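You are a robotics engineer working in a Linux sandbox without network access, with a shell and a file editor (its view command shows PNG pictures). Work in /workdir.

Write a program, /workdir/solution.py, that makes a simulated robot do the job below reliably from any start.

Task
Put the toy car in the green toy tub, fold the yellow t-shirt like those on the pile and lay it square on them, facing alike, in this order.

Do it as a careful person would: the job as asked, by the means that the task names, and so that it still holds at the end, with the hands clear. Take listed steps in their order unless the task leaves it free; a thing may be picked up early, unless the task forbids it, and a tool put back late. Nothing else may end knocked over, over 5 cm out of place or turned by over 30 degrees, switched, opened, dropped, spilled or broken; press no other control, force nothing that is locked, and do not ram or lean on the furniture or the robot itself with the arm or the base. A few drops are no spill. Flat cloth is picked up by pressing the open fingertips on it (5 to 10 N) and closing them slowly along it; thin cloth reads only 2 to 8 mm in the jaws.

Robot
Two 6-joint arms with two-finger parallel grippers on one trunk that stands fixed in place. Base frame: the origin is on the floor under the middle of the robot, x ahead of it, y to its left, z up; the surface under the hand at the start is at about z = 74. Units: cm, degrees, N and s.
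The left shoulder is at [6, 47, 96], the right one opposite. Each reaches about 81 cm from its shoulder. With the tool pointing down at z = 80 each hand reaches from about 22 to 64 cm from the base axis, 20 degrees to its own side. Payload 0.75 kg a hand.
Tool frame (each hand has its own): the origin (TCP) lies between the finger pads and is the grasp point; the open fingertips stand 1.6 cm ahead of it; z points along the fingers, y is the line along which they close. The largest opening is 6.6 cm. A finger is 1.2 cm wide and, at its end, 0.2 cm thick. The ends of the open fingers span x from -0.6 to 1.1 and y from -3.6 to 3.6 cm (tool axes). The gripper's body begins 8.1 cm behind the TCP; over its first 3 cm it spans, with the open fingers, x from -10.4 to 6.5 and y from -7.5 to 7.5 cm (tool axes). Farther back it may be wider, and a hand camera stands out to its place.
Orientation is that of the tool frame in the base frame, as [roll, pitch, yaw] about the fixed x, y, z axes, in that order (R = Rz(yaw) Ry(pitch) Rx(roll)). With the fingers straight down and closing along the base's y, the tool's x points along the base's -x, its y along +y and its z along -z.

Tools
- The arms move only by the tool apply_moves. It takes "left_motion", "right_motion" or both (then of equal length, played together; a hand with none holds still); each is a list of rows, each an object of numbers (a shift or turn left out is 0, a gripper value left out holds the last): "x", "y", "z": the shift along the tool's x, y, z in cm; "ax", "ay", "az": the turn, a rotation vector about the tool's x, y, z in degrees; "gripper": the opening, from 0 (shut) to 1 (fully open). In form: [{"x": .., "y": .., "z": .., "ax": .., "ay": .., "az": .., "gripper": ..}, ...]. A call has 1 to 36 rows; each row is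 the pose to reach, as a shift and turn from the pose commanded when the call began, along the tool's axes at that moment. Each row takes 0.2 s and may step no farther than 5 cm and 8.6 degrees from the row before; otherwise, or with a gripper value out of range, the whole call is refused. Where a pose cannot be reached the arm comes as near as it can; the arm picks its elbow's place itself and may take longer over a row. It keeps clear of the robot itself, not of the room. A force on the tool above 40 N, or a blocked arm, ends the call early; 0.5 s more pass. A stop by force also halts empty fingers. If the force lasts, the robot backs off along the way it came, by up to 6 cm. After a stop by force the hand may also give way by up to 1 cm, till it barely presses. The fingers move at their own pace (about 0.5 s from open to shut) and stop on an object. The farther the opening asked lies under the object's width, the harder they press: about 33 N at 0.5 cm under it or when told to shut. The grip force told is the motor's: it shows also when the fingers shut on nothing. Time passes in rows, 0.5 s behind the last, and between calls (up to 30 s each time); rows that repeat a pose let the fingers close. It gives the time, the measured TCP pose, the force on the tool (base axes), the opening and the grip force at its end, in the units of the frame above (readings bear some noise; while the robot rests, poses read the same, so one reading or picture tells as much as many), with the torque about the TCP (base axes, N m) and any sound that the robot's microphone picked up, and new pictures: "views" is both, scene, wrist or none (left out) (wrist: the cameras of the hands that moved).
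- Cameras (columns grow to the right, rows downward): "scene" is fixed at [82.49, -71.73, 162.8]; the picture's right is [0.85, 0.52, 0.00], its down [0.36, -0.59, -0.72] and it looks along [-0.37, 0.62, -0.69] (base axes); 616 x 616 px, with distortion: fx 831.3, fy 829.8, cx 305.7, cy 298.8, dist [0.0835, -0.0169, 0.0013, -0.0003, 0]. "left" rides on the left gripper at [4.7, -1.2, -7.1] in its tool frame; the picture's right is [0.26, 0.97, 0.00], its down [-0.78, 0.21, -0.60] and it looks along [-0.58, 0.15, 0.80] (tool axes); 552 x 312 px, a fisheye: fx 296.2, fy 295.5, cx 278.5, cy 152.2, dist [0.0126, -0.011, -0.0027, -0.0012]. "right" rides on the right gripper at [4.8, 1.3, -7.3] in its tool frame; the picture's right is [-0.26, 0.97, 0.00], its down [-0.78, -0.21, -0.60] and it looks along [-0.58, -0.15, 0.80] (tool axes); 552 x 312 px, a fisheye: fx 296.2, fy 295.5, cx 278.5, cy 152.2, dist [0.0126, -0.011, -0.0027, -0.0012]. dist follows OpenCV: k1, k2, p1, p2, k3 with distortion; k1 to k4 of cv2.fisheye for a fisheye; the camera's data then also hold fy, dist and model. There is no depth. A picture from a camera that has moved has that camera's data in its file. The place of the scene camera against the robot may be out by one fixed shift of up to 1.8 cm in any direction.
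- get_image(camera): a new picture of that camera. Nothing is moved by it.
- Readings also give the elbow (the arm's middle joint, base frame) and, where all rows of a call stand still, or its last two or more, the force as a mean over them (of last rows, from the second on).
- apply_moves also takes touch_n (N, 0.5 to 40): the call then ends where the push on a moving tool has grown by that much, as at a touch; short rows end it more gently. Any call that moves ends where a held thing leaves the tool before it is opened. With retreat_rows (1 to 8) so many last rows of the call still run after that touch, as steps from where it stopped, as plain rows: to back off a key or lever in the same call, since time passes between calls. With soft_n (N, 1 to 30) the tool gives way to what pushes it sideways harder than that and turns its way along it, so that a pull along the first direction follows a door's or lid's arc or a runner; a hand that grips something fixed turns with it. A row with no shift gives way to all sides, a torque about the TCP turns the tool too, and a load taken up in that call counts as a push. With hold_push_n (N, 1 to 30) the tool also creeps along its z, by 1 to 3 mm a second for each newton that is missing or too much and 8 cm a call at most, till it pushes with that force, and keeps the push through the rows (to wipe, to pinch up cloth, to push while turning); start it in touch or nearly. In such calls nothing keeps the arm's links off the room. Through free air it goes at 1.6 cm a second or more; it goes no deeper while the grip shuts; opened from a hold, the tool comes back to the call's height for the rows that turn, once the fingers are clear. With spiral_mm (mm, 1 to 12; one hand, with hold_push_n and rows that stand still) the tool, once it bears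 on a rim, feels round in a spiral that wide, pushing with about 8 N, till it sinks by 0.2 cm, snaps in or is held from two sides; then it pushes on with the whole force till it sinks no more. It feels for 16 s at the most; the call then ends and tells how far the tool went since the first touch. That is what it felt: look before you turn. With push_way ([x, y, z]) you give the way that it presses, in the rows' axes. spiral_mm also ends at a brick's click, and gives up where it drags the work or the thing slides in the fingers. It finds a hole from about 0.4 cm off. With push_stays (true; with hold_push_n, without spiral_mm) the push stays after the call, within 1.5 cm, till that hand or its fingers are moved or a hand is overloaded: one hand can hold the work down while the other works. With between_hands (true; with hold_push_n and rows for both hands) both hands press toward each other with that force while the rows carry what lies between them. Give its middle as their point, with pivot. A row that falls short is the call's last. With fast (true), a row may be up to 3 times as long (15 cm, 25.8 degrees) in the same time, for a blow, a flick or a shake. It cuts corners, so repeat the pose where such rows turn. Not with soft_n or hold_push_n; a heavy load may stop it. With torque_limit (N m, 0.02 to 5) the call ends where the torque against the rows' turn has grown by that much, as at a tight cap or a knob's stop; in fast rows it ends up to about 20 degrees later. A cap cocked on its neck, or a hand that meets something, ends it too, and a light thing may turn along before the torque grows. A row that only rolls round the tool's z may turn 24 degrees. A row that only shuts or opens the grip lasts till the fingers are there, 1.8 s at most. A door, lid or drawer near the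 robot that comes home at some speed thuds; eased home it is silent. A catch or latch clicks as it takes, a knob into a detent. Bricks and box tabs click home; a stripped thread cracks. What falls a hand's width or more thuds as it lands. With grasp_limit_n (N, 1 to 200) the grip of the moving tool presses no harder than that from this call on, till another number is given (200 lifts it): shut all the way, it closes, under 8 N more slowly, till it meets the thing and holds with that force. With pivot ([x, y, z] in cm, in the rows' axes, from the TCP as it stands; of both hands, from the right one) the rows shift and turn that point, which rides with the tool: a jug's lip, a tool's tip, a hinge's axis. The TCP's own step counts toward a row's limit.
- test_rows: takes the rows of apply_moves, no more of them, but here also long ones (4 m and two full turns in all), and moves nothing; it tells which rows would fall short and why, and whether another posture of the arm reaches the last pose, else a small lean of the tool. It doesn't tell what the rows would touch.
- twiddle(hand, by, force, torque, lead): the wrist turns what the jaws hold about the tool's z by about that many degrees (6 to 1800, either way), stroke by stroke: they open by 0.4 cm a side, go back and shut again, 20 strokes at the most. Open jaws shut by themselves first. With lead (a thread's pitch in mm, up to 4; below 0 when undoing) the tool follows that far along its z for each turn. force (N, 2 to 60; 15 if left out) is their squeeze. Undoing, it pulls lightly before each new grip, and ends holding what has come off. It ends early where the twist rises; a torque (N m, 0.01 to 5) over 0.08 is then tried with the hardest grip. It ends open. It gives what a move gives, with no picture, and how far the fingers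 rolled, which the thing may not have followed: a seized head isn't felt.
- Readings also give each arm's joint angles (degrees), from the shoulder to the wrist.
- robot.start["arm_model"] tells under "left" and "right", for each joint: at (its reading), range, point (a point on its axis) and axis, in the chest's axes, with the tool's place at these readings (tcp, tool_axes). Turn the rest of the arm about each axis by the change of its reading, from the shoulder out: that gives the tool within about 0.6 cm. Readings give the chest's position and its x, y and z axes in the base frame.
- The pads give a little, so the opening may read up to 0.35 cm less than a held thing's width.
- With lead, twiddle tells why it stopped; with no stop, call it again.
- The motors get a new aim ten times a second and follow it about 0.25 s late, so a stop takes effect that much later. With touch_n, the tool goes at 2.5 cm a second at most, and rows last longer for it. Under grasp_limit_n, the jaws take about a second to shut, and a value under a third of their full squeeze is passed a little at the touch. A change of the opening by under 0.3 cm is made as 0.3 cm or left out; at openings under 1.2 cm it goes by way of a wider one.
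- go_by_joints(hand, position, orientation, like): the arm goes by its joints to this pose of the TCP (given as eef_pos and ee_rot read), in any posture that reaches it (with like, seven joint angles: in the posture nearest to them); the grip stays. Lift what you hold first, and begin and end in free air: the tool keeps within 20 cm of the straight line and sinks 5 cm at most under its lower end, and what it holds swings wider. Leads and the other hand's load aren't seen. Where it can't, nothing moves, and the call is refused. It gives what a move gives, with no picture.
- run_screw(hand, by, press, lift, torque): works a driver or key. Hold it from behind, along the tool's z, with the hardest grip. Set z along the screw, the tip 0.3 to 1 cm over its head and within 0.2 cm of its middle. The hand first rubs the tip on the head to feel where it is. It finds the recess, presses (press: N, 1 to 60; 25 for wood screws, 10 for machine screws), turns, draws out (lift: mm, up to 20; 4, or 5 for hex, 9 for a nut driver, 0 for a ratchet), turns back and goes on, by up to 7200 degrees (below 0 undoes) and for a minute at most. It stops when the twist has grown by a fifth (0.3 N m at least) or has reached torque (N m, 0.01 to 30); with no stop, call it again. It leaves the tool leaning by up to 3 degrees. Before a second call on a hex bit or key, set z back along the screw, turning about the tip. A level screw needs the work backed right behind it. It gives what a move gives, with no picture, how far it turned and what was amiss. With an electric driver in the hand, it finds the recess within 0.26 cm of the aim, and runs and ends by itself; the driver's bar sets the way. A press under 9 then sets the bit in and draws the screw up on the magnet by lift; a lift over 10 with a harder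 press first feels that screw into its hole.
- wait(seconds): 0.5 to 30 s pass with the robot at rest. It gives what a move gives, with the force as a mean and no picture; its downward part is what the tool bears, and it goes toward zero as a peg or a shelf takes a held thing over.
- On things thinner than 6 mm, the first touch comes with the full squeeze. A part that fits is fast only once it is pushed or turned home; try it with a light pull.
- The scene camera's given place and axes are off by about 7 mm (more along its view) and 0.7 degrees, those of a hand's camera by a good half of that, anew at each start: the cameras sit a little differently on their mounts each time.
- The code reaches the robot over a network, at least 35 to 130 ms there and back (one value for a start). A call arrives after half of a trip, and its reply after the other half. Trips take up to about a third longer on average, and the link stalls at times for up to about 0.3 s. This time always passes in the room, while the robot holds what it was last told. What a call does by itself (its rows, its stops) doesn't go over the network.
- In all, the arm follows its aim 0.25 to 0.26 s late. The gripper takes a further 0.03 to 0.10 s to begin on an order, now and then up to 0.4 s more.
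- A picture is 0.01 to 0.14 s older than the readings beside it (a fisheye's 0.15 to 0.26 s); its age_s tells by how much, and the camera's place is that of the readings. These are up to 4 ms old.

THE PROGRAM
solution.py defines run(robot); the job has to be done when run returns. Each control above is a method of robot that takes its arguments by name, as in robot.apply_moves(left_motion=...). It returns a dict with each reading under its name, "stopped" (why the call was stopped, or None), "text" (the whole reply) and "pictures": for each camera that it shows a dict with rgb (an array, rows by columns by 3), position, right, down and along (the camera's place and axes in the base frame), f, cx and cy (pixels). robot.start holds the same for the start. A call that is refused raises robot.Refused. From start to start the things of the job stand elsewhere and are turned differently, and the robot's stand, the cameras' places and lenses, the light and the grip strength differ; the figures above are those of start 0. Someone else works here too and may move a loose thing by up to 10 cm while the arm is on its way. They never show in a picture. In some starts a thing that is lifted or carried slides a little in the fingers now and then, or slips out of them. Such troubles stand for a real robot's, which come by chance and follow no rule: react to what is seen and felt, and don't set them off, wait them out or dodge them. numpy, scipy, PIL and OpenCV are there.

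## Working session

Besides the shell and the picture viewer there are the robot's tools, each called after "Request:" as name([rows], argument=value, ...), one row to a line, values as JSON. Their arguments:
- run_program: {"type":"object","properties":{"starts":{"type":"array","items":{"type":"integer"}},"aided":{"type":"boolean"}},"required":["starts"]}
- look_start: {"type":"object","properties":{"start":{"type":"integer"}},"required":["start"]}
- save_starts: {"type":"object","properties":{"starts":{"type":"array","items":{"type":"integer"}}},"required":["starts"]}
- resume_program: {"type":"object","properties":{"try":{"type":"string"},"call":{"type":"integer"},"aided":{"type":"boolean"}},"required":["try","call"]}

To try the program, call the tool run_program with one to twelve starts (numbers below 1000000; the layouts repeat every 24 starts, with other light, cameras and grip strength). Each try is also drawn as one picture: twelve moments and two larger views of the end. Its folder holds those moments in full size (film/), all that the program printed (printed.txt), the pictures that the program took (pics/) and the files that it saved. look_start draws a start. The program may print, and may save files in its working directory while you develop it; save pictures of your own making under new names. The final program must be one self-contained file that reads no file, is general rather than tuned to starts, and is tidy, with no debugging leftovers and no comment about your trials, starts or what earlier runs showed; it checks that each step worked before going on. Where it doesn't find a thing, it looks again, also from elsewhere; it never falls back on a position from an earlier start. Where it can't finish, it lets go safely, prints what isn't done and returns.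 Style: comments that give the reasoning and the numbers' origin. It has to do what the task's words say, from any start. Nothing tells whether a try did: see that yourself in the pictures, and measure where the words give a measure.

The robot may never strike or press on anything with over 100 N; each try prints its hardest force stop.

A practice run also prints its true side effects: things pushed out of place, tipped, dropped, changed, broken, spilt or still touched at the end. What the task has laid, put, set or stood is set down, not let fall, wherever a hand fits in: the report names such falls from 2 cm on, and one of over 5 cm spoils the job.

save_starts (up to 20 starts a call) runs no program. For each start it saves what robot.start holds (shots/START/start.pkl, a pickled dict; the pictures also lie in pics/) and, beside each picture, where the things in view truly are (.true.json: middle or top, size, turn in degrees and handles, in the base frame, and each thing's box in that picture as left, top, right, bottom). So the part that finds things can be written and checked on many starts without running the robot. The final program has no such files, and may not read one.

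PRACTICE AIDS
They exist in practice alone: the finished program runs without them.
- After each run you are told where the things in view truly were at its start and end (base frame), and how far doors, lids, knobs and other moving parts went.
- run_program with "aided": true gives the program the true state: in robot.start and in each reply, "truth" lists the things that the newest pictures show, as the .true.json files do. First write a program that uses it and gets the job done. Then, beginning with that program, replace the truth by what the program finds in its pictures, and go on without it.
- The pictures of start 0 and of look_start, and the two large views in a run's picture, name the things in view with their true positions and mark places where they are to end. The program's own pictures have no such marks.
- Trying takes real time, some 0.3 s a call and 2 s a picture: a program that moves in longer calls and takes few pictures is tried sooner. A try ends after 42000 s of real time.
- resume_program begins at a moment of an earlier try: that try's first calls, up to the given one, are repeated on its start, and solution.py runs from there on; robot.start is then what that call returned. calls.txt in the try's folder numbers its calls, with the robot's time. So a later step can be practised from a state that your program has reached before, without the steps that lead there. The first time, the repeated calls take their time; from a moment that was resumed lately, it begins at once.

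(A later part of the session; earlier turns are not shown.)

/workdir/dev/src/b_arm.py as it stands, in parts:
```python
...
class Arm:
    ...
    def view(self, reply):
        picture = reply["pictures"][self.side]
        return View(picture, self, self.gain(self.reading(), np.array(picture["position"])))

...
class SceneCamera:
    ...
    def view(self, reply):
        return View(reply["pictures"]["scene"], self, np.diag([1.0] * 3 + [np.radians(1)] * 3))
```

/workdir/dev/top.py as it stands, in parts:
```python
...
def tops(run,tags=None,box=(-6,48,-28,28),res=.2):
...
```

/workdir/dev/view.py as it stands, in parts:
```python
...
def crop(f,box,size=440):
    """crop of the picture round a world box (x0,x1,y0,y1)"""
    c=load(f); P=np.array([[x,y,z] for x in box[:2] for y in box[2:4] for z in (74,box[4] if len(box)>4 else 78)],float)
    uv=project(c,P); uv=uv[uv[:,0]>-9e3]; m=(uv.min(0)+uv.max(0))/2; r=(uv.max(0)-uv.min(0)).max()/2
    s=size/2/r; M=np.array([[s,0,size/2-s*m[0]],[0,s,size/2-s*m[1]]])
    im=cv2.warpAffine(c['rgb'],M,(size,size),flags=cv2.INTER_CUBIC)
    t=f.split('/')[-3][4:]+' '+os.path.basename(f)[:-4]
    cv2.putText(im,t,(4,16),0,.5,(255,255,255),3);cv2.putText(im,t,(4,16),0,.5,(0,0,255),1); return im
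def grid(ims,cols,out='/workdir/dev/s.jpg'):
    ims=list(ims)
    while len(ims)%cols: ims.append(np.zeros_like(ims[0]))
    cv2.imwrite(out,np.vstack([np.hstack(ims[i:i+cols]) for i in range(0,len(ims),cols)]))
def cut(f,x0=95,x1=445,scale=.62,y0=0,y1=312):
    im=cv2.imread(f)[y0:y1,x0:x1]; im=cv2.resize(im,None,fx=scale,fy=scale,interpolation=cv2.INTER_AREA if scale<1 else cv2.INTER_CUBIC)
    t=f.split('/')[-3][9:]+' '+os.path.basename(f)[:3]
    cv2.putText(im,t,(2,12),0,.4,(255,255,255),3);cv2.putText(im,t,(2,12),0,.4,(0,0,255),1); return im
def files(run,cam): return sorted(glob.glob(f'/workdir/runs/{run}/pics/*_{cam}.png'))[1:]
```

```bash
cd /workdir; cat runs/011_start8/log.txt | cut -c1-260; tail -8 runs/011_start3/log.txt | cut -c1-200; ls runs/011_start8
```

```text
PARAMS {'ca': 3.0, 'ch': 3.0, 'df': 4, 'hw': 3.5, 'hd': 0.56, 'hh': 10.46, 'hr': 30, 'comb': 0, 'fm': 0.8, 'fw': 5.0, 'ff': 6, 'x0': 16.7, 'x1': 1.0, 'pw': 1.3, 'lr': 20, ('cb', -1): 6.8, ('da', -1): -1.11, ('bf', -1): 9.22, ('hk', -1): 0.43, ('cb', 1): 7.53, 
1 look<survey r 1.6 [ 33.1 -18.4 109.5] err [ 0.1 -0.4  0.1] F [-8.4, -8.1, -7.2] op 6.61 0.0  
3 look<survey r 3.8 [ 40.9 -16.8  96.2] err [-0.1  0.2  0.5] F [0.3, 0.6, 2.2] op 6.61 0.1  
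5 look<survey r 6.4 [ 36.  -34.6  99.5] err [ 0.1  0.4 -0.6] F [7.8, 5.5, 0.5] op 6.61 0.0  
7 look<survey r 10.8 [ 52.3 -29.9  94.2] err [-0.2  0.1  0.1] F [-12.7, -3.7, -2.0] op 6.61 0.1  
9 park<survey r 12.9 [ 32.  -37.6  98. ] err [ 0.1  0.  -0. ] F [7.4, 1.4, 1.5] op 6.61 0.1  
10 look<survey l 15.8 [29.6  0.2 97.1] err [0.2 0.2 0.3] F [-3.3, 8.5, -0.7] op 6.61 0.1  
12 look<survey l 17.6 [39.6  4.2 93.6] err [-0.2  0.1 -0.1] F [-9.2, 12.3, -3.0] op 6.61 0.0  
CALIB [0.8 0.2 0.4 0.4 0.5 0.4 0.4 0.5 0.4] [-0.6 -0.3 -0.1  1.1  0.5  2.2 -0.1 -0.  -0.   0.2 -0.4  0.  -0.   0.1
  0. ] [ 24.97 -26.69] 6.92
  TRUTH yellow t-shirt {'centre': [48.1, -23.9, 74.2], 'corners': [[23.1, -10.2, 74.2], [27.2, -43.3, 74.2], [62.6, -47.5, 74.3], [56.4, 2.5, 74.3]], 'top_z': 74.8, 'own_corners': [[27.2, -43.3, 74.2], [23.1, -10.2, 74.2], [56.4, 2.5, 74.3], [62.6, -47.5, 74.3
  TRUTH local neck [4.356e+01 4.000e-02] own [[0.2, -16.8], [0.1, 16.6], [34.7, 25.2], [34.9, -25.2]]
15 look<locate l 20.8 [42.3 16.5 96.1] err [-0.  -0.1 -0.9] F [8.7, -7.2, 0.0] op 6.61 0.0  
TUB [48.86 13.32] 77.01
  TRUTH green toy tub {'centre': [48.9, 13.0, 76.2], 'yaw': -103.0, 'tilt': 0}
17 look<locate l 23.2 [27.9  6.7 87.9] err [-0.   0.1  0.6] F [-7.6, 14.7, -1.2] op 6.61 0.1  
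CAR [29.22  6.98] 132.27
  TRUTH toy car {'centre': [29.4, 6.4, 76.2], 'yaw': -46.0, 'tilt': 0}
PLAN cost 0
19 hover<pick_up l 25.4 [29.8  6.9 80.6] err [-0.1 -0.1 -0.4] F [6.0, -10.3, -3.0] op 6.61 0.0  
car share 0.94 0.05
21 descend<pick_up l 28.5 [29.8  6.8 74.6] err [ 0.1 -0.5  0.7] F [0.2, -2.8, 3.7] op 6.61 0.1  
22 descend<pick_up l 29.9 [29.7  6.9 73.9] err [ 0.2 -0.5  0.7] F [1.4, -0.9, 3.5] op 6.61 0.0  
23 pick_up<run l 31.5 [29.7  6.9 73.9] err [ 0.2 -0.5  0.5] F [1.4, -3.2, 3.0] op 2.55 23.6  
24 withdraw<pick_up l 33.1 [29.8  7.  84.3] err [-0.3  0.4 -1. ] F [-0.5, 1.0, -6.1] op 2.55 23.4  
25 hover<deliver l 37.8 [49.  13.4 81.9] err [-0.3 -0.2  0.1] F [-12.6, 10.4, 0.3] op 2.55 23.8  
tub share outside 0.0
27 descend<deliver l 41.5 [49.2 13.4 74.9] err [-0.  -0.7  0.5] F [-0.6, 0.2, 2.5] op 2.55 24.0  
28 descend<deliver l 42.5 [49.1 13.4 74.4] err [ 0.1 -0.7  0.6] F [0.9, -1.2, 2.9] op 2.55 23.3  
29 deliver<run l 44.0 [49.1 13.4 74.4] err [ 0.  -0.7  0.3] F [4.8, -4.7, 0.3] op 3.95 0.1  
30 withdraw<deliver l 45.4 [49.1 13.5 84.2] err [-0.6 -0.1 -1.4] F [-0.3, -0.6, -4.9] op 3.95 0.0  
32 look<locate l 50.1 [42.4 16.5 96.1] err [ 0.2  0.1 -0.8] F [6.0, -7.0, -1.7] op 6.54 0.2  
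TUB [48.92 13.3 ] 76.61
  TRUTH green toy tub {'centre': [48.9, 13.0, 76.2], 'yaw': -103.0, 'tilt': 0}
34 park<run l 52.6 [31.9 37.9 97.3] err [-0.1 -0.3  0.4] F [7.5, -3.8, 2.2] op 6.54 0.0  
37 look<locate r 55.8 [ 32.6 -55.7 110.5] err [-0.3  0.1 -0.2] F [-7.3, 2.7, -5.4] op 6.61 0.1  
PILE [ 36.84 -62.88] 4.34 [0.59 0.41 0.57 0.45]
  TRUTH folded blue t-shirt {'centre': [37.1, -62.3, 77.1], 'yaw': -90.0, 'tilt': 0}
39 set_on<pinch r 59.0 [ 29.6 -40.5  78.5] err [0.3 0.4 0.4] F [0.4, 0.5, 4.0] op 3.5 0.1  
40 set_on<pinch r 60.3 [ 29.6 -40.4  74.8] err [0.4 0.4 0.5] F [1.5, 0.4, 3.0] op 3.5 0.1  
41 set_on<pinch r 62.9 [ 29.1 -40.8  74.8] err [ 0.4  0.6 -0.7] F [-1.6, 0.0, 14.7] op 3.5 0.0  
42 pinch<turn_corner r 64.9 [ 29.1 -40.8  73.4] err [0.4 0.6 0.8] F [-3.1, 0.3, 12.5] op 0.35 23.7  
43 pinch<turn_corner r 66.2 [ 29.1 -40.9  75.7] err [-0.   0.5  0.2] F [2.1, 1.7, -7.0] op 0.35 23.7  
PINCH off [-0.    0.16  0.07] 0.35 23.7
44 lead<turn_corner r 69.2 [ 28.9 -33.2  76.1] err [ 0.2 -0.   0.6] F [-2.8, -4.8, 3.4] op 0.35 24.3  
45 let_go<turn_corner r 70.6 [ 28.9 -33.2  76.1] err [0.2 0.1 0.5] F [-2.2, -4.5, 4.4] op 3.04 0.0  
46 let_go<turn_corner r 72.5 [ 28.6 -30.4  83. ] err [-0.1 -0.3 -0.1] F [0.4, -1.1, -5.3] op 3.04 0.1  
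47 look<look_at r 75.1 [ 29.5 -17.2 111.1] err [-0.3 -0.   0.4] F [-7.4, -8.1, -8.0] op 6.61 0.1  
49 look<look_at r 77.7 [ 50.7 -35.3 100.4] err [-0.1  0.2  0. ] F [-15.7, -2.4, -5.2] op 6.61 0.0  
TRACK [ 23.91 -28.86] 8.93 0.83
  TRUTH yellow t-shirt {'centre': [46.9, -24.6, 74.4], 'corners': [[21.7, -12.7, 74.2], [26.0, -37.0, 74.3], [69.3, -27.4, 74.2], [53.5, 2.1, 74.3]], 'top_z': 77.3, 'own_corners': [[26.1, -34.5, 76.3], [21.7, -12.7, 74.2], [54.6, 1.5, 74.2], [59.8, -47.8, 74.1
  TRUTH local neck [43.6  -0.11] own [[1.3, -5.9], [0.3, 16.3], [35.0, 25.2], [32.5, -24.3]]
SLEEVE [ 27.93 -21.27] -7.57 1.0 prof [8.8, 9.3, 10.3, 11.5, 12.9, 14.1]
51 set_on<pinch r 80.3 [ 58.6 -45.6  78.3] err [0.1 0.4 0.3] F [-0.5, -0.7, 3.4] op 3.5 0.0  
52 set_on<pinch r 81.5 [ 58.5 -45.6  74.6] err [0.2 0.4 0.3] F [0.7, -0.2, 2.6] op 3.5 0.1  
53 set_on<pinch r 84.1 [ 58.4 -46.   74.6] err [ 0.4  0.8 -0.4] F [-1.1, 1.3, 9.7] op 3.5 0.1  
54 pinch<turn_sleeve r 86.2 [ 58.4 -46.   73.4] err [0.5 0.5 0.8] F [4.5, 0.8, 10.2] op 0.35 23.9  
55 pinch<turn_sleeve r 87.4 [ 58.4 -46.   75.7] err [-0.3  0.5 -1.3] F [11.8, 0.6, -5.6] op 0.35 23.8  
PINCH off [0.33 0.09 0.28] 0.35 23.8
56 lead<turn_sleeve r 92.7 [ 56.6 -20.3  76.3] err [ 0.1 -0.   0.2] F [-7.1, -6.5, 3.6] op 0.32 23.7  
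57 let_go<turn_sleeve r 94.1 [ 56.6 -20.3  76.3] err [0.2 0.  0.1] F [0.5, 0.8, 2.0] op 3.04 0.0  
58 let_go<turn_sleeve r 96.0 [ 54.8 -18.2  83.2] err [-0.2 -0.3 -1.5] F [0.7, -0.2, -5.6] op 3.04 0.0  
59 look<look_at r 98.8 [ 30.7 -18.8 111.9] err [-0.   0.2 -0.7] F [-0.4, 0.9, -5.0] op 6.61 0.1  
TRACK [ 23.51 -28.52] 6.94 0.86
  TRUTH yellow t-shirt {'centre': [46.5, -22.4, 74.5], 'corners': [[21.7, -12.6, 74.2], [25.9, -37.0, 74.2], [66.9, -31.2, 74.5], [55.3, 0.8, 74.2]], 'top_z': 76.9, 'own_corners': [[27.0, -30.4, 76.6], [21.7, -12.6, 74.2], [55.3, 0.8, 74.2], [57.8, -19.1, 75.5
  TRUTH local neck [43.31  0.09] own [[3.2, -2.3], [0.1, 16.0], [35.1, 25.3], [35.2, 5.2]]
PROFILE -1 [9.2, 9.5, 9.8, 9.7, 9.2, 8.9, 8.7, 8.5, 8.5, 8.4]
DRAG wanted -4.5 room 11.35
61 set_on<pinch r 101.8 [ 24.7 -14.4  78.4] err [0.5 0.3 0.8] F [-0.2, 0.5, 3.0] op 3.5 0.1  
62 set_on<pinch r 103.0 [ 24.7 -14.4  74.7] err [0.5 0.3 0.8] F [0.7, 1.7, 3.7] op 3.5 0.1  
63 set_on<pinch r 105.7 [ 24.2 -14.7  74.7] err [ 0.6  0.4 -0.5] F [0.5, 0.9, 8.9] op 3.53 0.3  
64 pinch<turn_corner r 112.3 [ 24.2 -14.7  73.5] err [0.6 0.4 0.8] F [-0.1, -1.2, 9.5] op 0.66 3.1  
65 pinch<turn_corner r 114.1 [ 24.2 -14.7  75.7] err [ 0.4  0.  -0.2] F [4.3, 7.0, -5.7] op 0.32 23.9  
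PINCH off [0.12 0.05 0.2 ] 0.32 23.9
66 lead<turn_corner r 117.2 [ 24.9 -21.   75.9] err [0.4 0.5 0.5] F [1.8, 2.5, 4.4] op 0.32 23.5  
67 let_go<turn_corner r 118.6 [ 24.9 -21.   75.9] err [0.4 0.5 0.5] F [2.1, 0.8, 2.4] op 3.01 0.0  
68 let_go<turn_corner r 120.2 [ 25.4 -23.8  82.7] err [0.  0.2 0. ] F [2.1, 1.3, -5.5] op 3.01 0.1  
69 look<look_at r 122.9 [ 31.2 -22.7 111.9] err [-0.2 -0.2  0.2] F [-6.3, -7.7, -6.8] op 6.61 0.2  
71 look<look_at r 125.1 [38.6 -8.1 97.3] err [-0.1 -0.2  0.1] F [-9.0, -11.2, -2.8] op 6.61 0.1  
TRACK [ 22.97 -27.89] 5.97 1.0
  TRUTH yellow t-shirt {'centre': [45.8, -22.5, 74.6], 'corners': [[22.4, -18.6, 74.5], [24.5, -36.2, 74.2], [66.7, -30.9, 74.7], [52.8, 0.1, 74.1]], 'top_z': 76.8, 'own_corners': [[25.6, -29.5, 76.3], [23.2, -19.4, 75.9], [52.8, 0.1, 74.1], [57.2, -19.1, 75.6
  TRUTH local neck [43.43  0.58] own [[2.4, -1.9], [1.1, 8.4], [32.6, 24.7], [35.0, 5.2]]
SLEEVE [28.26 21.68] 8.85 0.98 prof [10.1, 10.9, 12.4, 13.8, 14.6, 15.6]
73 set_on<pinch r 128.1 [52.3 -2.4 78.3] err [0.  0.3 0.6] F [0.9, 1.6, 2.9] op 3.5 0.1  
74 set_on<pinch r 129.3 [52.2 -2.4 74.6] err [0.  0.3 0.6] F [1.1, 1.0, 3.9] op 3.5 0.1  
75 set_on<pinch r 131.9 [52.2 -2.7 74.6] err [ 0.1  0.7 -0.1] F [-8.0, -5.8, 9.8] op 3.5 0.0  
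76 pinch<turn_sleeve r 134.5 [52.2 -2.7 73.7] err [0.1 0.8 0.8] F [-5.3, -4.3, 8.9] op 0.38 23.7  
77 pinch<turn_sleeve r 135.7 [52.2 -2.7 76. ] err [-0.3  0.2 -1.5] F [6.6, 7.1, -1.6] op 0.38 23.8  
PINCH off [0.11 0.43 0.62] 0.38 23.8
78 lead<turn_sleeve r 141.3 [ 55.2 -26.2  75.9] err [0.  0.7 0. ] F [1.9, 0.4, 4.0] op 0.35 24.1  
79 let_go<turn_sleeve r 147.3 [ 55.2 -26.2  75.9] err [ 0.   0.5 -0.2] F [-1.2, 0.9, 1.6] op 3.04 0.0  
80 let_go<turn_sleeve r 148.9 [ 54.1 -28.8  82.7] err [-0.3  0.5 -1.4] F [6.5, 1.8, -6.4] op 3.04 0.1  
81 look<look_at r 151.7 [ 30.7 -22.2 111.9] err [-0.1 -0.2 -0.6] F [-6.4, -6.4, -8.3] op 6.61 0.1  
TRACK [ 23.39 -27.72] 5.88 0.8
  TRUTH yellow t-shirt {'centre': [45.6, -24.8, 74.8], 'corners': [[22.2, -17.3, 74.2], [24.5, -36.2, 74.2], [66.0, -30.6, 74.5], [64.3, -15.4, 74.5]], 'top_z': 78.0, 'own_corners': [[25.6, -29.5, 76.4], [22.7, -21.5, 75.6], [56.7, -26.5, 75.8], [56.9, -19.4, 
  TRUTH local neck [42.12  0.9 ] own [[2.0, -2.0], [-0.0, 6.3], [33.3, -2.2], [34.2, 4.8]]
PROFILE 1 [10.7, 10.7, 10.5, 10.4, 10.0, 9.8, 9.7, 9.4, 9.2, 8.8]
83 look<look_at r 152.9 [ 29.2 -22.2 111.9] err [ 0.2  0.2 -0.5] F [9.2, 8.2, 5.3] op 6.61 0.1  
STRIP neck 42.07 width [19.9, 20.2, 20.1, 19.9, 19.3, 19.0, 18.6, 18.0, 17.6, 16.8]
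  TRUTH yellow t-shirt {'centre': [45.6, -24.8, 74.8], 'corners': [[22.2, -17.3, 74.2], [24.5, -36.2, 74.2], [66.0, -30.6, 74.5], [64.3, -15.4, 74.5]], 'top_z': 78.0, 'own_corners': [[25.6, -29.5, 76.4], [22.7, -21.5, 75.6], [56.7, -26.5, 75.8], [56.9, -19.4, 
  TRUTH local neck [42.14  0.55] own [[2.1, -2.7], [-0.1, 5.6], [33.3, -2.6], [34.2, 4.4]]
85 set_on<pinch r 157.2 [ 25.8 -27.   78.5] err [0.3 0.4 0.3] F [-0.3, 1.0, 2.9] op 3.5 0.1  
86 set_on<pinch r 158.4 [ 25.7 -27.   74.8] err [0.4 0.5 0.3] F [0.2, 1.0, 3.0] op 3.5 0.0  
87 set_on<pinch r 161.0 [ 25.4 -27.5  74.8] err [ 0.4  0.5 -0.5] F [0.6, 1.6, 4.5] op 3.5 0.2  
88 pinch<fold_hem r 167.7 [ 25.4 -27.5  73.5] err [0.4 0.6 0.8] F [-0.6, 1.7, 13.0] op 0.59 3.3  
89 pinch<fold_hem r 169.4 [ 25.4 -27.5  75.7] err [0.1 0.2 0.3] F [4.9, 3.8, -5.7] op 0.35 24.0  
PINCH off [0.08 0.12 0.12] 0.35 24.0
PULL 6.92
90 lead<fold_hem r 171.4 [ 19.  -27.6  78.3] err [1.6 0.2 0. ] F [5.2, 5.1, -4.9] op 0.35 24.0  REACH
91 lead<fold_hem r 172.2 [ 19.  -27.6  78.3] err [1.6 0.2 0. ] F [5.7, 5.1, -4.5] op 0.35 24.3  REACH
92 lead<fold_hem r 173.1 [ 19.  -27.6  78.3] err [1.6 0.2 0. ] F [5.4, 4.0, -5.0] op 0.35 24.2  REACH
93 lead<fold_hem r 179.0 [ 54.5 -24.2  76.8] err [-0.3  0.4  0.3] F [-0.9, -0.3, 2.6] op 0.35 24.4  
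95 let_go<fold_hem r 180.5 [ 54.5 -24.2  76.8] err [-0.5  0.4  0.1] F [-10.0, -3.7, 1.8] op 3.04 0.0  
96 let_go<fold_hem r 182.6 [ 55.5 -24.5  84.7] err [-0.5  0.3 -1.3] F [16.4, 6.7, -2.5] op 3.04 0.0  
99 look<locate r 188.1 [ 32.7 -55.7 110.5] err [-0.2 -0.1 -0.9] F [0.5, -0.2, -4.8] op 6.61 0.0  
PILE [ 36.89 -62.87] 4.35 [0.6  0.43 0.57 0.45]
  TRUTH folded blue t-shirt {'centre': [37.1, -62.3, 77.1], 'yaw': -90.0, 'tilt': 0}
101 look<measure_packet r 191.2 [ 38.  -21.5 107. ] err [-0.4 -0.3  0.5] F [-10.2, -7.5, -7.3] op 6.61 0.1  
PACKET [ 38.11 -25.66] 5.18 length 22.51 width [20.3, 20.6, 20.2, 17.9, 17.3, 16.7]
  TRUTH yellow t-shirt {'centre': [47.4, -24.7, 75.6], 'corners': [[37.1, -16.4, 75.2], [39.8, -34.7, 76.0], [60.5, -31.6, 74.5], [59.3, -16.3, 74.5]], 'top_z': 80.1, 'own_corners': [[51.3, -26.3, 76.3], [51.4, -25.4, 78.9], [51.6, -27.3, 75.4], [51.6, -20.0, 
  TRUTH local neck [21.89  0.18] own [[13.1, -1.8], [13.3, -0.9], [13.3, -2.9], [13.9, 4.4]]
104 set_on<pinch r 195.5 [ 41.4 -25.5  79.9] err [-0.2  0.3  0.7] F [0.0, 1.4, 4.2] op 5.0 0.0  
105 set_on<pinch r 196.8 [ 41.3 -25.5  76.2] err [-0.1  0.4  0.6] F [1.2, 1.1, 4.3] op 5.0 0.1  
106 set_on<pinch r 199.4 [ 41.5 -25.9  76.2] err [ 0.1  0.5 -1.6] F [-3.3, -0.4, 12.5] op 4.97 0.0  
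107 pinch<carry r 202.3 [ 41.5 -25.9  73.8] err [0.1 0.4 0.8] F [-0.9, -0.1, 7.3] op 0.66 19.7  
108 pinch<carry r 203.5 [ 41.5 -25.9  76. ] err [-0.6  0.  -0.7] F [4.5, 3.8, -6.0] op 0.66 18.9  
PINCH off [ 0.25  0.02 -0.98] 0.66 18.9
109 lead<carry r 207.3 [ 52.2 -24.4 103.1] err [-0.6  0.1 -0.1] F [-13.8, -6.4, -6.5] op 0.66 19.2  
111 lead<carry r 215.3 [ 53.4 -52.5 103.2] err [-0.4  0.2 -0.4] F [-12.7, 1.4, -5.4] op 0.53 16.2  
112 lead<carry r 218.4 [ 53.7 -61.8 103.1] err [-0.4  0.2 -0.7] F [-15.2, 4.3, -6.8] op 0.53 15.9  
114 lead<carry r 222.4 [ 40.1 -62.9  91.2] err [-0.1  0.4 -0.9] F [9.9, -3.5, -1.0] op 0.53 15.5  
116 lead<carry r 225.6 [ 26.5 -64.   80.3] err [ 0.6  0.4 -0.1] F [3.8, 0.1, 6.6] op 0.53 15.7  
118 let_go<carry r 227.2 [ 26.5 -64.   80.3] err [ 0.2  0.4 -0.1] F [0.3, 0.5, 5.1] op 3.01 0.1  
119 let_go<carry r 229.0 [ 27.9 -63.9  88.1] err [-0.5  0.3 -0.9] F [-0.4, -0.2, -5.3] op 3.04 0.0  
120 look<measure_packet r 233.2 [ 31.1 -61.1 112.8] err [-0.4 -0.4 -0.6] F [-6.5, 1.0, -6.1] op 6.61 0.1  
PACKET [ 22.96 -64.57] -0.65 length 20.67 width [18.7, 18.6, 17.6, 17.7, 18.1, 17.1]
  TRUTH yellow t-shirt {'centre': [32.8, -63.7, 79.7], 'corners': [[21.7, -56.5, 79.2], [27.3, -74.0, 79.8], [45.0, -71.9, 78.3], [43.4, -57.0, 78.7]], 'top_z': 82.7, 'own_corners': [[36.9, -59.4, 79.9], [45.0, -71.9, 78.3], [36.8, -58.8, 80.4], [37.3, -64.4, 
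  TRUTH local neck [21.11  2.21] own [[13.9, 5.3], [22.1, -7.1], [13.8, 5.9], [14.3, 0.3]]
RESULT [-2.56 -0.63] -5.0
124 look<inspect r 237.8 [ 32.7 -47.8  87.5] err [-0.1 -0.   0.5] F [2.1, -1.0, 4.4] op 6.61 0.0  
126 park<run r 240.9 [ 32.2 -37.9  98.1] err [-0.6 -0.2 -0.1] F [-5.8, -1.3, -3.4] op 6.61 0.1  
21 descend<pick_up l 32.0 [23.  -2.8 75.3] err [-0.  -0.5  0.8] F [-0.2, -1.7, 2.6] op 6.61 0.0  
22 descend<pick_up l 33.2 [23.  -2.8 74.4] err [-0.  -0.4  0.8] F [-0.6, -0.6, 2.3] op 6.61 0.0  
23 pick_up<run l 35.0 [23.  -2.8 74.4] err [ 0.  -0.4  0.6] F [1.2, -6.7, 4.2] op 2.55 33.1  
24 withdraw<pick_up l 36.6 [23.  -2.8 85. ] err [-0.3  0.6 -1.2] F [-0.3, -0.2, -5.3] op 2.55 33.1  
25 hover<deliver l 38.2 [43.3  8.7 82.7] err [-10.2  -5.7   1.1] F [0.4, -4.5, -3.0] op 2.55 32.7  REACH
26 hover<deliver l 39.0 [43.3  8.7 82.7] err [-10.1  -5.5   1.1] F [-2.4, 3.3, -3.9] op 2.55 33.0  REACH
27 hover<deliver l 39.8 [43.3  8.7 82.7] err [-10.   -5.5   1.1] F [0.2, -4.6, -1.7] op 2.55 33.1  REACH
NOT DONE the left arm is blocked: None
calls.txt
film
film.png
log.txt
pics
printed.txt
solution.py
top_016_tub.png
top_018_car.png
top_033_tub.png
top_038_pile.png
top_050_corner-1.png
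top_060_side-1.png
top_072_corner1.png
top_082_side1.png
top_084_strip.png
top_100_pile.png
top_102_packet.png
top_121_packet.png
top_123_end.png
```

View /workdir/runs/011_start8/film.png

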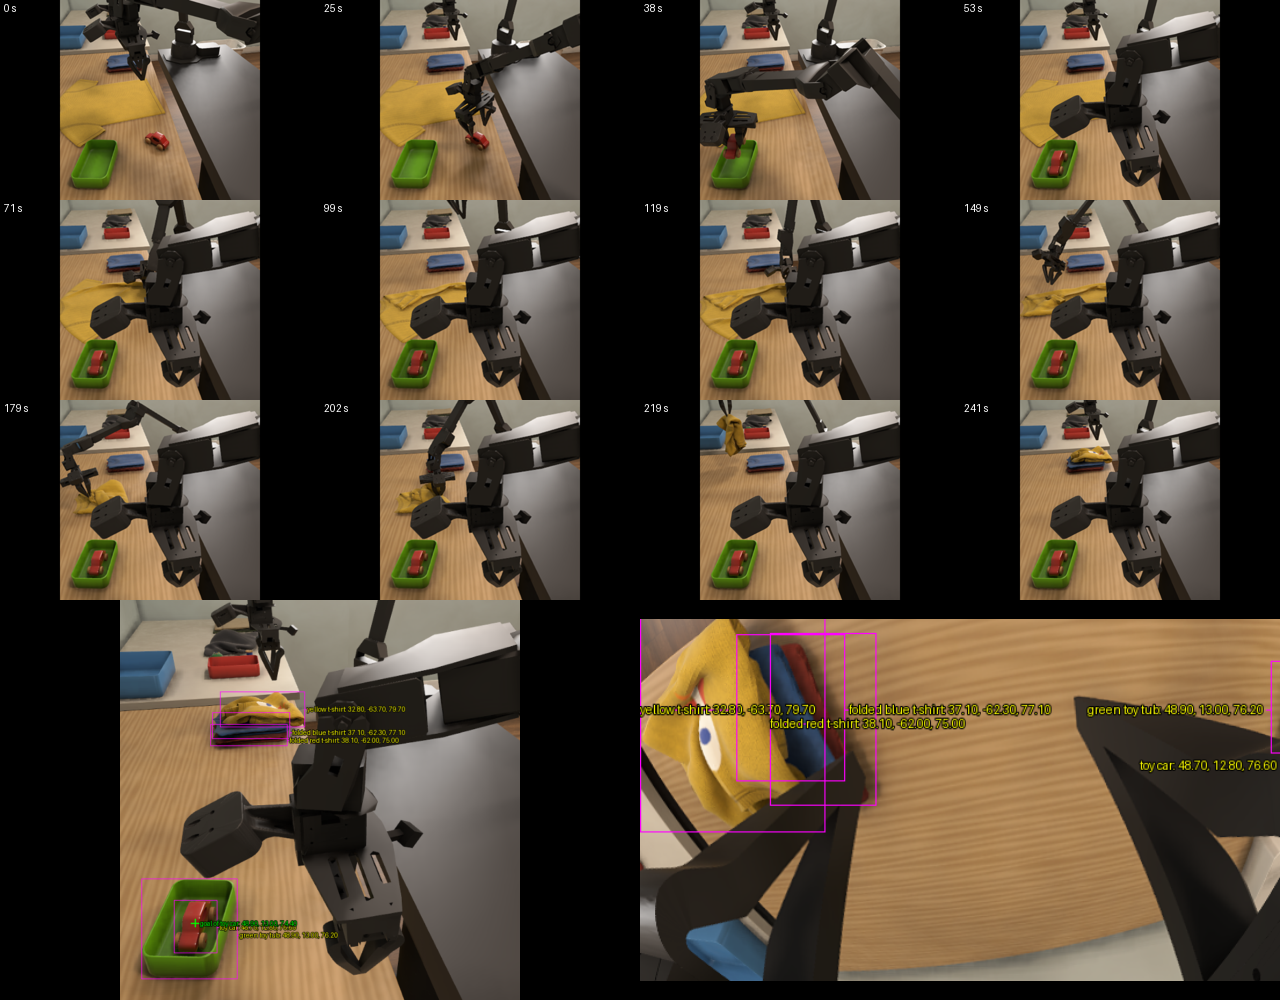

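```bash
cd /workdir && cat > dev/tops.py <<'E'
import sys,cv2,glob,numpy as np,os
# usage: tops.py run names(comma) height [starts]
run,names,h=sys.argv[1],sys.argv[2].split(','),int(sys.argv[3]); rows=[]
dirs=[f'/workdir/runs/{run}_start{s}' for s in sys.argv[4:]] or sorted(glob.glob(f'/workdir/runs/{run}_start*'),key=lambda d:int(d.split('start')[-1]))
for d in dirs:
    ims=[]
    for f in sorted(glob.glob(d+'/top_*.png')):
        n=os.path.basename(f)[8:-4]
        if n in names:
            im=cv2.imread(f); s=h/im.shape[0]; im=cv2.resize(im,None,fx=s,fy=s,interpolation=cv2.INTER_AREA if s<1 else cv2.INTER_CUBIC)[:h]
            t=d.split('start')[-1]+' '+os.path.basename(f)[4:-4]; cv2.putText(im,t,(2,12),0,.42,(255,255,255),3); cv2.putText(im,t,(2,12),0,.42,(0,0,200),1); ims.append(im)
    if ims: rows.append(np.hstack(ims))
W=max(r.shape[1] for r in rows); per=max(1,int(os.environ.get('W',1500))//W)
rows=[cv2.copyMakeBorder(r,0,0,0,W-r.shape[1],0) for r in rows]
while len(rows)%per: rows.append(np.zeros_like(rows[0]))
cv2.imwrite('/workdir/dev/s.jpg',np.vstack([np.hstack(rows[i:i+per]) for i in range(0,len(rows),per)]),[1,88])
E
python3 dev/tops.py 011 side-1,drag,side1,packet 250 2 8 11 12 5 10; for s in 2 8 11 12 5 10; do echo == $s; grep -E "PARAMS|PROFILE|STRIP|PACKET|RESULT|PULL|DRAG|slid|PILE" runs/011_start$s/log.txt | sed "s/'//g" | cut -c1-420; done
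```

```text
== 2
PARAMS {ca: 3.0, ch: 3.0, df: 4, hw: 3.5, hd: 0.84, hh: 9.69, hr: 30, comb: 4, fm: 1.5, fw: 3.5, ff: 9, x0: 16.18, x1: 1.0, pw: 2.0, lr: 45, (cb, -1): 6.51, (da, -1): -0.8, (bf, -1): 10.0, (hk, -1): 0.51, (cb, 1): 7.7, (da, 1): -0.0, (bf, 1): 9.61, (hk, 1): 0.43}
PILE [ 36.74 -68.88] -2.82 [0.55 0.44 0.6  0.42]
PROFILE -1 [9.7, 9.9, 10.1, 9.8, 9.4, 9.2, 9.1, 8.9, 9.0, 9.3]
DRAG wanted -4.34 room 14.74
PROFILE 1 [9.7, 9.7, 9.7, 9.7, 9.8, 9.8, 9.8, 9.7, 9.8, 9.7]
STRIP neck 42.46 width [19.5, 19.6, 19.6, 19.4, 19.2, 19.1, 19.0, 18.8, 18.8, 18.6]
PULL 8.09
PILE [ 36.73 -68.88] -2.75 [0.55 0.45 0.6  0.43]
PACKET [ 39.05 -26.91] 2.54 length 21.04 width [19.6, 19.5, 19.0, 18.8, 18.5, 18.2]
PACKET [ 28.79 -66.87] -7.3 length 24.91 width [11.9, 14.8, 16.8, 19.5, 19.5, 18.0]
RESULT [3.42 1.63] -4.55
== 8
PARAMS {ca: 3.0, ch: 3.0, df: 4, hw: 3.5, hd: 0.56, hh: 10.46, hr: 30, comb: 0, fm: 0.8, fw: 5.0, ff: 6, x0: 16.7, x1: 1.0, pw: 1.3, lr: 20, (cb, -1): 6.8, (da, -1): -1.11, (bf, -1): 9.22, (hk, -1): 0.43, (cb, 1): 7.53, (da, 1): -1.97, (bf, 1): 9.89, (hk, 1): 0.62}
PILE [ 36.84 -62.88] 4.34 [0.59 0.41 0.57 0.45]
PROFILE -1 [9.2, 9.5, 9.8, 9.7, 9.2, 8.9, 8.7, 8.5, 8.5, 8.4]
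DRAG wanted -4.5 room 11.35
PROFILE 1 [10.7, 10.7, 10.5, 10.4, 10.0, 9.8, 9.7, 9.4, 9.2, 8.8]
STRIP neck 42.07 width [19.9, 20.2, 20.1, 19.9, 19.3, 19.0, 18.6, 18.0, 17.6, 16.8]
PULL 6.92
PILE [ 36.89 -62.87] 4.35 [0.6  0.43 0.57 0.45]
PACKET [ 38.11 -25.66] 5.18 length 22.51 width [20.3, 20.6, 20.2, 17.9, 17.3, 16.7]
PACKET [ 22.96 -64.57] -0.65 length 20.67 width [18.7, 18.6, 17.6, 17.7, 18.1, 17.1]
RESULT [-2.56 -0.63] -5.0
== 11
PARAMS {ca: 3.0, ch: 3.0, df: 4, hw: 4.5, hd: 1.36, hh: 10.21, hr: 30, comb: 0, fm: 1.5, fw: 3.5, ff: 9, x0: 14.13, x1: 1.0, pw: 1.3, lr: 20, (cb, -1): 7.18, (da, -1): -0.56, (bf, -1): 9.27, (hk, -1): 0.55, (cb, 1): 7.22, (da, 1): -1.67, (bf, 1): 9.45, (hk, 1): 0.58}
PILE [ 48.52 -74.11] 29.37 [0.6  0.44 0.54 0.44]
PROFILE -1 [8.8, 9.0, 9.0, 8.7, 8.5, 8.2, 8.0, 8.1, 8.2, 8.2]
DRAG wanted -10.83 room 15.67
PROFILE 1 [9.5, 10.2, 10.7, 10.6, 10.5, 10.5, 10.1, 10.0, 9.8, 9.5]
STRIP neck 42.26 width [18.2, 19.2, 19.5, 19.3, 19.0, 18.7, 18.3, 18.1, 17.8, 17.5]
PULL 6.64
PILE [ 48.52 -74.11] 29.4 [0.6  0.44 0.54 0.45]
PACKET [ 37.35 -29.63] -1.6 length 21.79 width [19.4, 19.3, 19.1, 18.9, 17.7, 17.2]
PACKET [ 40.51 -77.62] 29.65 length 16.63 width [15.0, 15.8, 15.5, 14.7, 13.5, 10.8]
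RESULT [2.75 0.87] 0.24
== 12
PARAMS {ca: 3.0, ch: 3.0, df: 4, hw: 3.5, hd: 0.48, hh: 10.34, hr: 30, comb: 4, fm: 0.8, fw: 3.5, ff: 6, x0: 15.94, x1: 1.0, pw: 2.0, lr: 45, (cb, -1): 7.34, (da, -1): -1.41, (bf, -1): 10.05, (hk, -1): 0.45, (cb, 1): 7.28, (da, 1): -2.11, (bf, 1): 9.26, (hk, 1): 0.47}
PILE [ 40.75 -51.18] -23.63 [0.58 0.44 0.59 0.44]
PROFILE -1 [12.0, 11.8, 11.5, 10.7, 10.5, 10.1, 9.6, 9.3, 9.2, 9.0]
DRAG wanted 4.59 room 6.21
slid [-0.01 -4.64  0.04] [ 23.22 -23.99]
DRAG wanted -1.1 room 1.04
== 5
PARAMS {ca: 3.0, ch: 3.0, df: 7, hw: 4.5, hd: 1.29, hh: 8.9, hr: 30, comb: 4, fm: 1.5, fw: 3.5, ff: 9, x0: 16.32, x1: 1.0, pw: 2.0, lr: 45, (cb, -1): 7.11, (da, -1): -2.35, (bf, -1): 9.88, (hk, -1): 0.59, (cb, 1): 6.95, (da, 1): -0.56, (bf, 1): 9.61, (hk, 1): 0.44}
PILE [ 51.42 -64.08] 21.06 [0.6  0.44 0.55 0.44]
PROFILE -1 [15.2, 15.3, 14.9, 13.4, 12.0, 11.2, 10.6, 10.0, 9.6, 9.1]
DRAG wanted 12.45 room 17.36
slid [  0.34 -12.21   0.05] [ 33.09 -34.9 ]
DRAG wanted 3.35 room 4.64
slid [ 0.24 -3.19  0.03] [ 34.77 -38.12]
DRAG wanted 0.37 room 1.64
PROFILE 1 [10.4, 10.3, 9.9, 9.6, 8.7, 7.9, 8.8, 9.1, 9.2, 9.0]
STRIP neck 40.67 width [26.8, 26.1, 24.3, 22.4, 21.1, 19.2, 19.2, 19.2, 18.7, 17.9]
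PULL 16.0
PILE [ 51.24 -64.08] 21.31 [0.6  0.41 0.54 0.43]
PACKET [ 39.64 -36.14] 10.25 length 23.21 width [22.8, 20.3, 20.0, 19.7, 18.6, 18.2]
PACKET [ 41.88 -63.89] 4.57 length 22.74 width [16.4, 16.4, 15.7, 14.9, 17.8, 17.9]
RESULT [2.8  3.57] -16.73
== 10
PARAMS {ca: 3.0, ch: 3.0, df: 4, hw: 4.5, hd: 0.73, hh: 9.4, hr: 30, comb: 4, fm: 1.5, fw: 5.0, ff: 9, x0: 13.43, x1: 1.0, pw: 2.0, lr: 20, (cb, -1): 7.75, (da, -1): -1.28, (bf, -1): 9.86, (hk, -1): 0.53, (cb, 1): 7.36, (da, 1): -1.38, (bf, 1): 9.67, (hk, 1): 0.45}
PILE [ 44.93 -67.44] 176.9 [0.55 0.43 0.53 0.45]
PROFILE -1 [10.8, 10.7, 10.3, 10.2, 10.1, 9.5, 9.3, 8.9, 8.7, 8.4]
DRAG wanted 11.82 room 15.17
slid [  0.26 -11.61  -0.02] [ 35.48 -39.52]
DRAG wanted 4.04 room 4.37
slid [ 0.39 -3.85 -0.07] [ 36.48 -42.55]
DRAG wanted 1.23 room 0.4
PROFILE 1 [8.2, 8.3, 8.0, 7.9, 7.5, 7.2, 7.1, 8.1, 9.5, 10.2]
STRIP neck 41.11 width [18.4, 18.6, 18.4, 18.4, 17.8, 17.1, 16.5, 17.0, 17.7, 17.8]
PULL 16.0
PILE [ 46.36 -67.75] -2.36 [0.55 0.43 0.6  0.45]
PACKET [ 41.59 -40.34] 8.41 length 21.46 width [19.5, 18.0, 18.2, 19.2, 19.4, 19.0]
PACKET [ 35.86 -68.52] 0.4 length 23.69 width [15.1, 17.2, 17.2, 15.1, 15.6, 18.9]
RESULT [ 0.99 -1.21] 2.76
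```

View /workdir/dev/s.jpg

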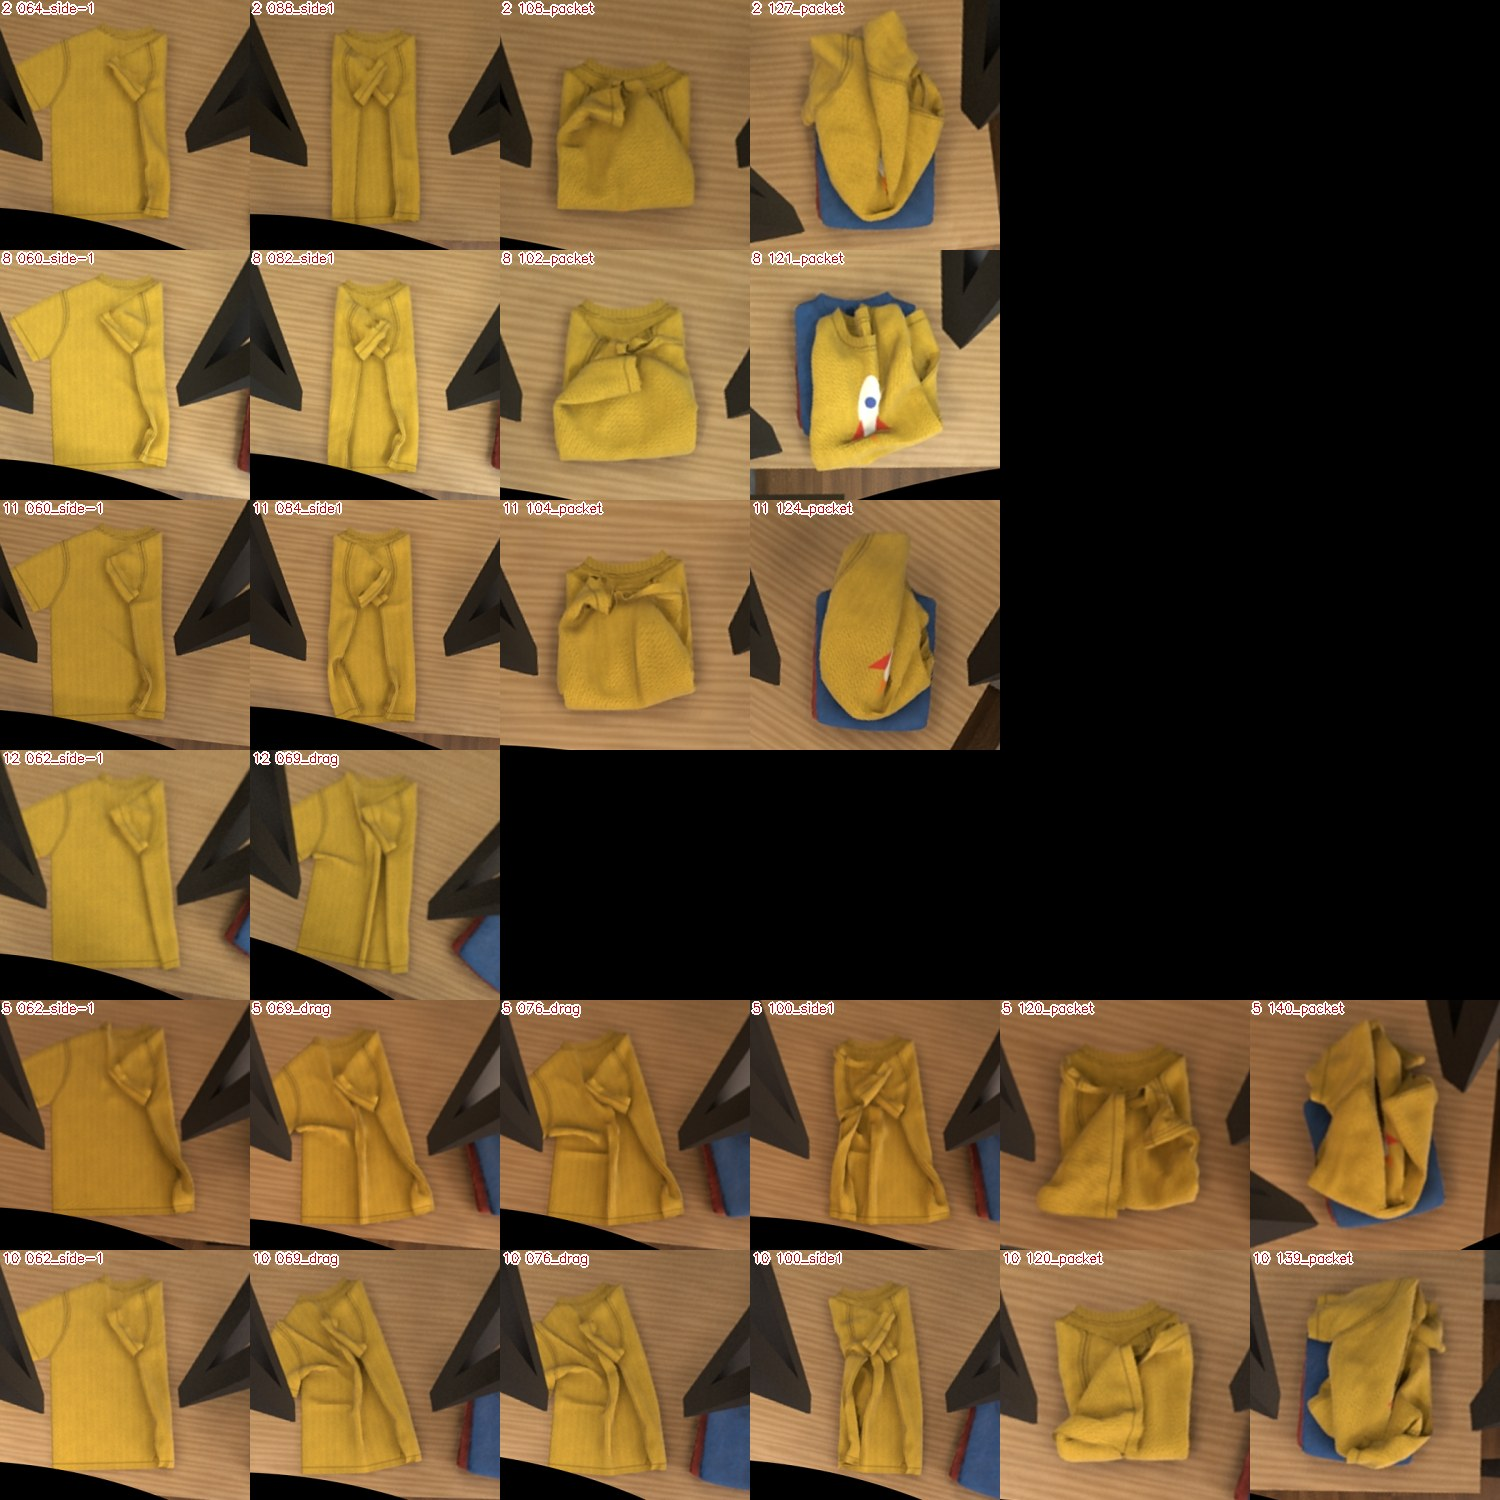

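```bash
cd /workdir
for s in 2 8 11 10; do ls runs/011_start$s/pics/*scene.png | tr '\n' ' ' | sed 's#runs/011_start[0-9]*/pics/##g'; echo; done; python3 - <<'E'
import sys; sys.path.insert(0,'/workdir/dev')
exec(open('/workdir/dev/view.py').read())
ims=[]
for s,box in ((8,(25,65,-38,-12,86)),(2,(25,65,-38,-12,86)),(11,(25,65,-42,-16,86))):
    fs=files(f'011_start{s}','scene')[-10:]
    ims+= [crop(fs[0],box,300),crop(fs[2],box,300),crop(fs[3],(42,62,-35,-15,106),300),crop(fs[4],(40,66,-76,-54,106),300),crop(fs[5],(25,60,-78,-54,94),300)]
grid(ims,5)
E
```

```text
000_scene.png 016_scene.png 030_scene.png 036_scene.png 043_scene.png 122_scene.png 125_scene.png 131_scene.png 139_scene.png 142_scene.png 144_scene.png 146_scene.png 151_scene.png 
000_scene.png 016_scene.png 031_scene.png 037_scene.png 042_scene.png 118_scene.png 121_scene.png 127_scene.png 135_scene.png 139_scene.png 141_scene.png 143_scene.png 148_scene.png 
000_scene.png 016_scene.png 030_scene.png 036_scene.png 041_scene.png 118_scene.png 121_scene.png 127_scene.png 137_scene.png 139_scene.png 141_scene.png 143_scene.png 148_scene.png 
000_scene.png 016_scene.png 030_scene.png 036_scene.png 041_scene.png 137_scene.png 140_scene.png 146_scene.png 154_scene.png 157_scene.png 159_scene.png 161_scene.png 166_scene.png 
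```

View /workdir/dev/s.jpg

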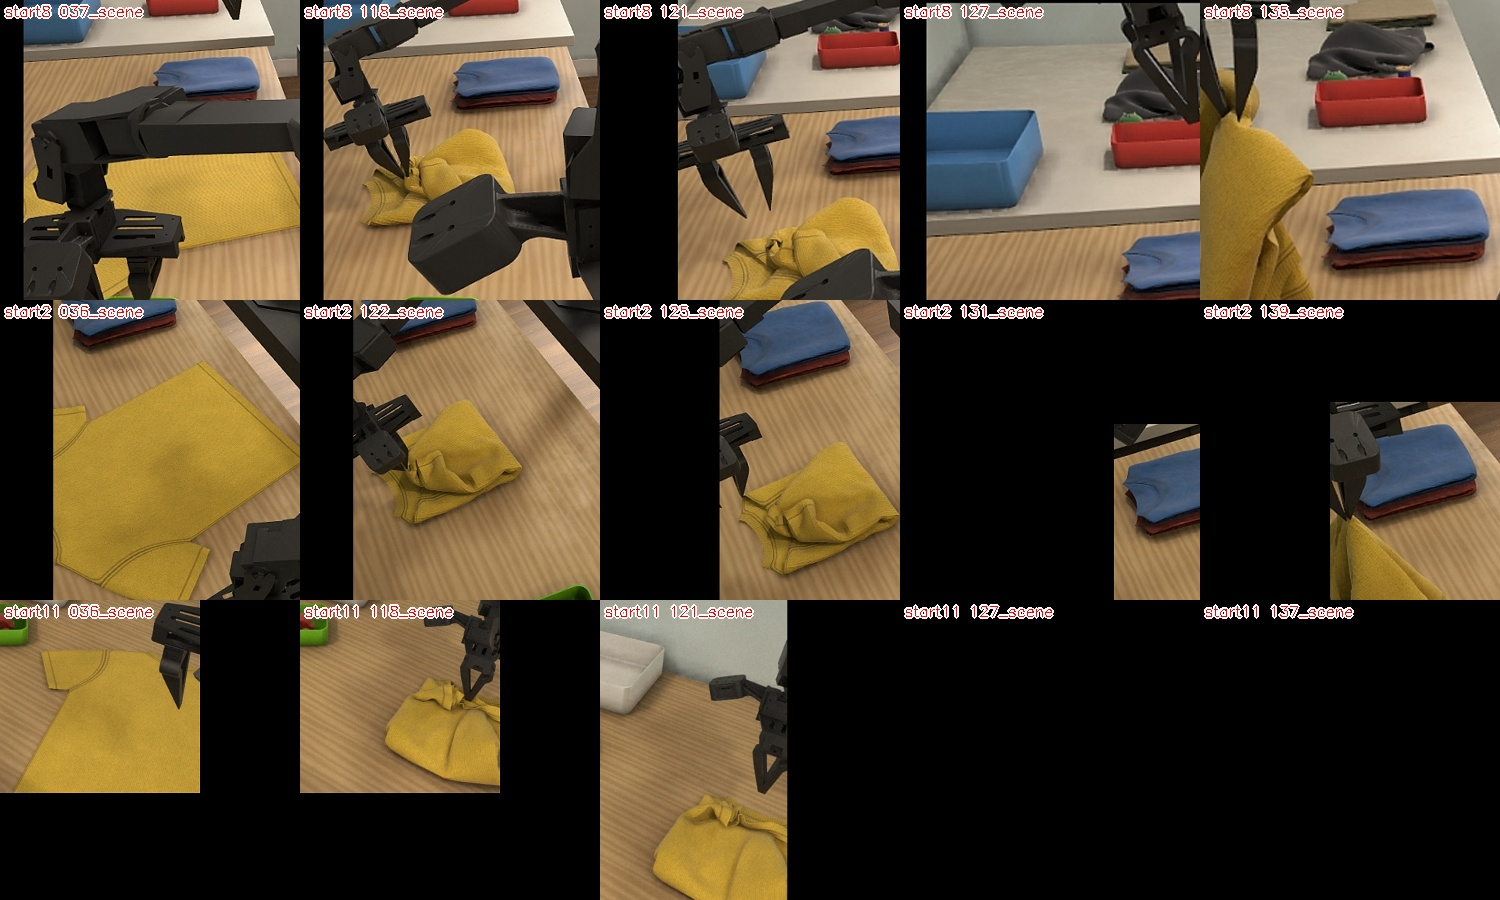

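```bash
cd /workdir && python3 - <<'E'
exec(open('/workdir/dev/view.py').read())
ims=[]
for s,c in ((8,(0,330,0,330)),(2,(0,330,0,330))):
    fs=files(f'011_start{s}','scene')[-5:]
    ims+=[cut(f,c[0],c[1],.9,c[2],c[3]) for f in fs]
for s in (8,2):
    ims2=[cv2.resize(cv2.imread(files(f'011_start{s}','right')[-1])[0:312,110:422],(297,297))]
    ims+=ims2
grid(ims,5)
E
```

```text
(no output)
```

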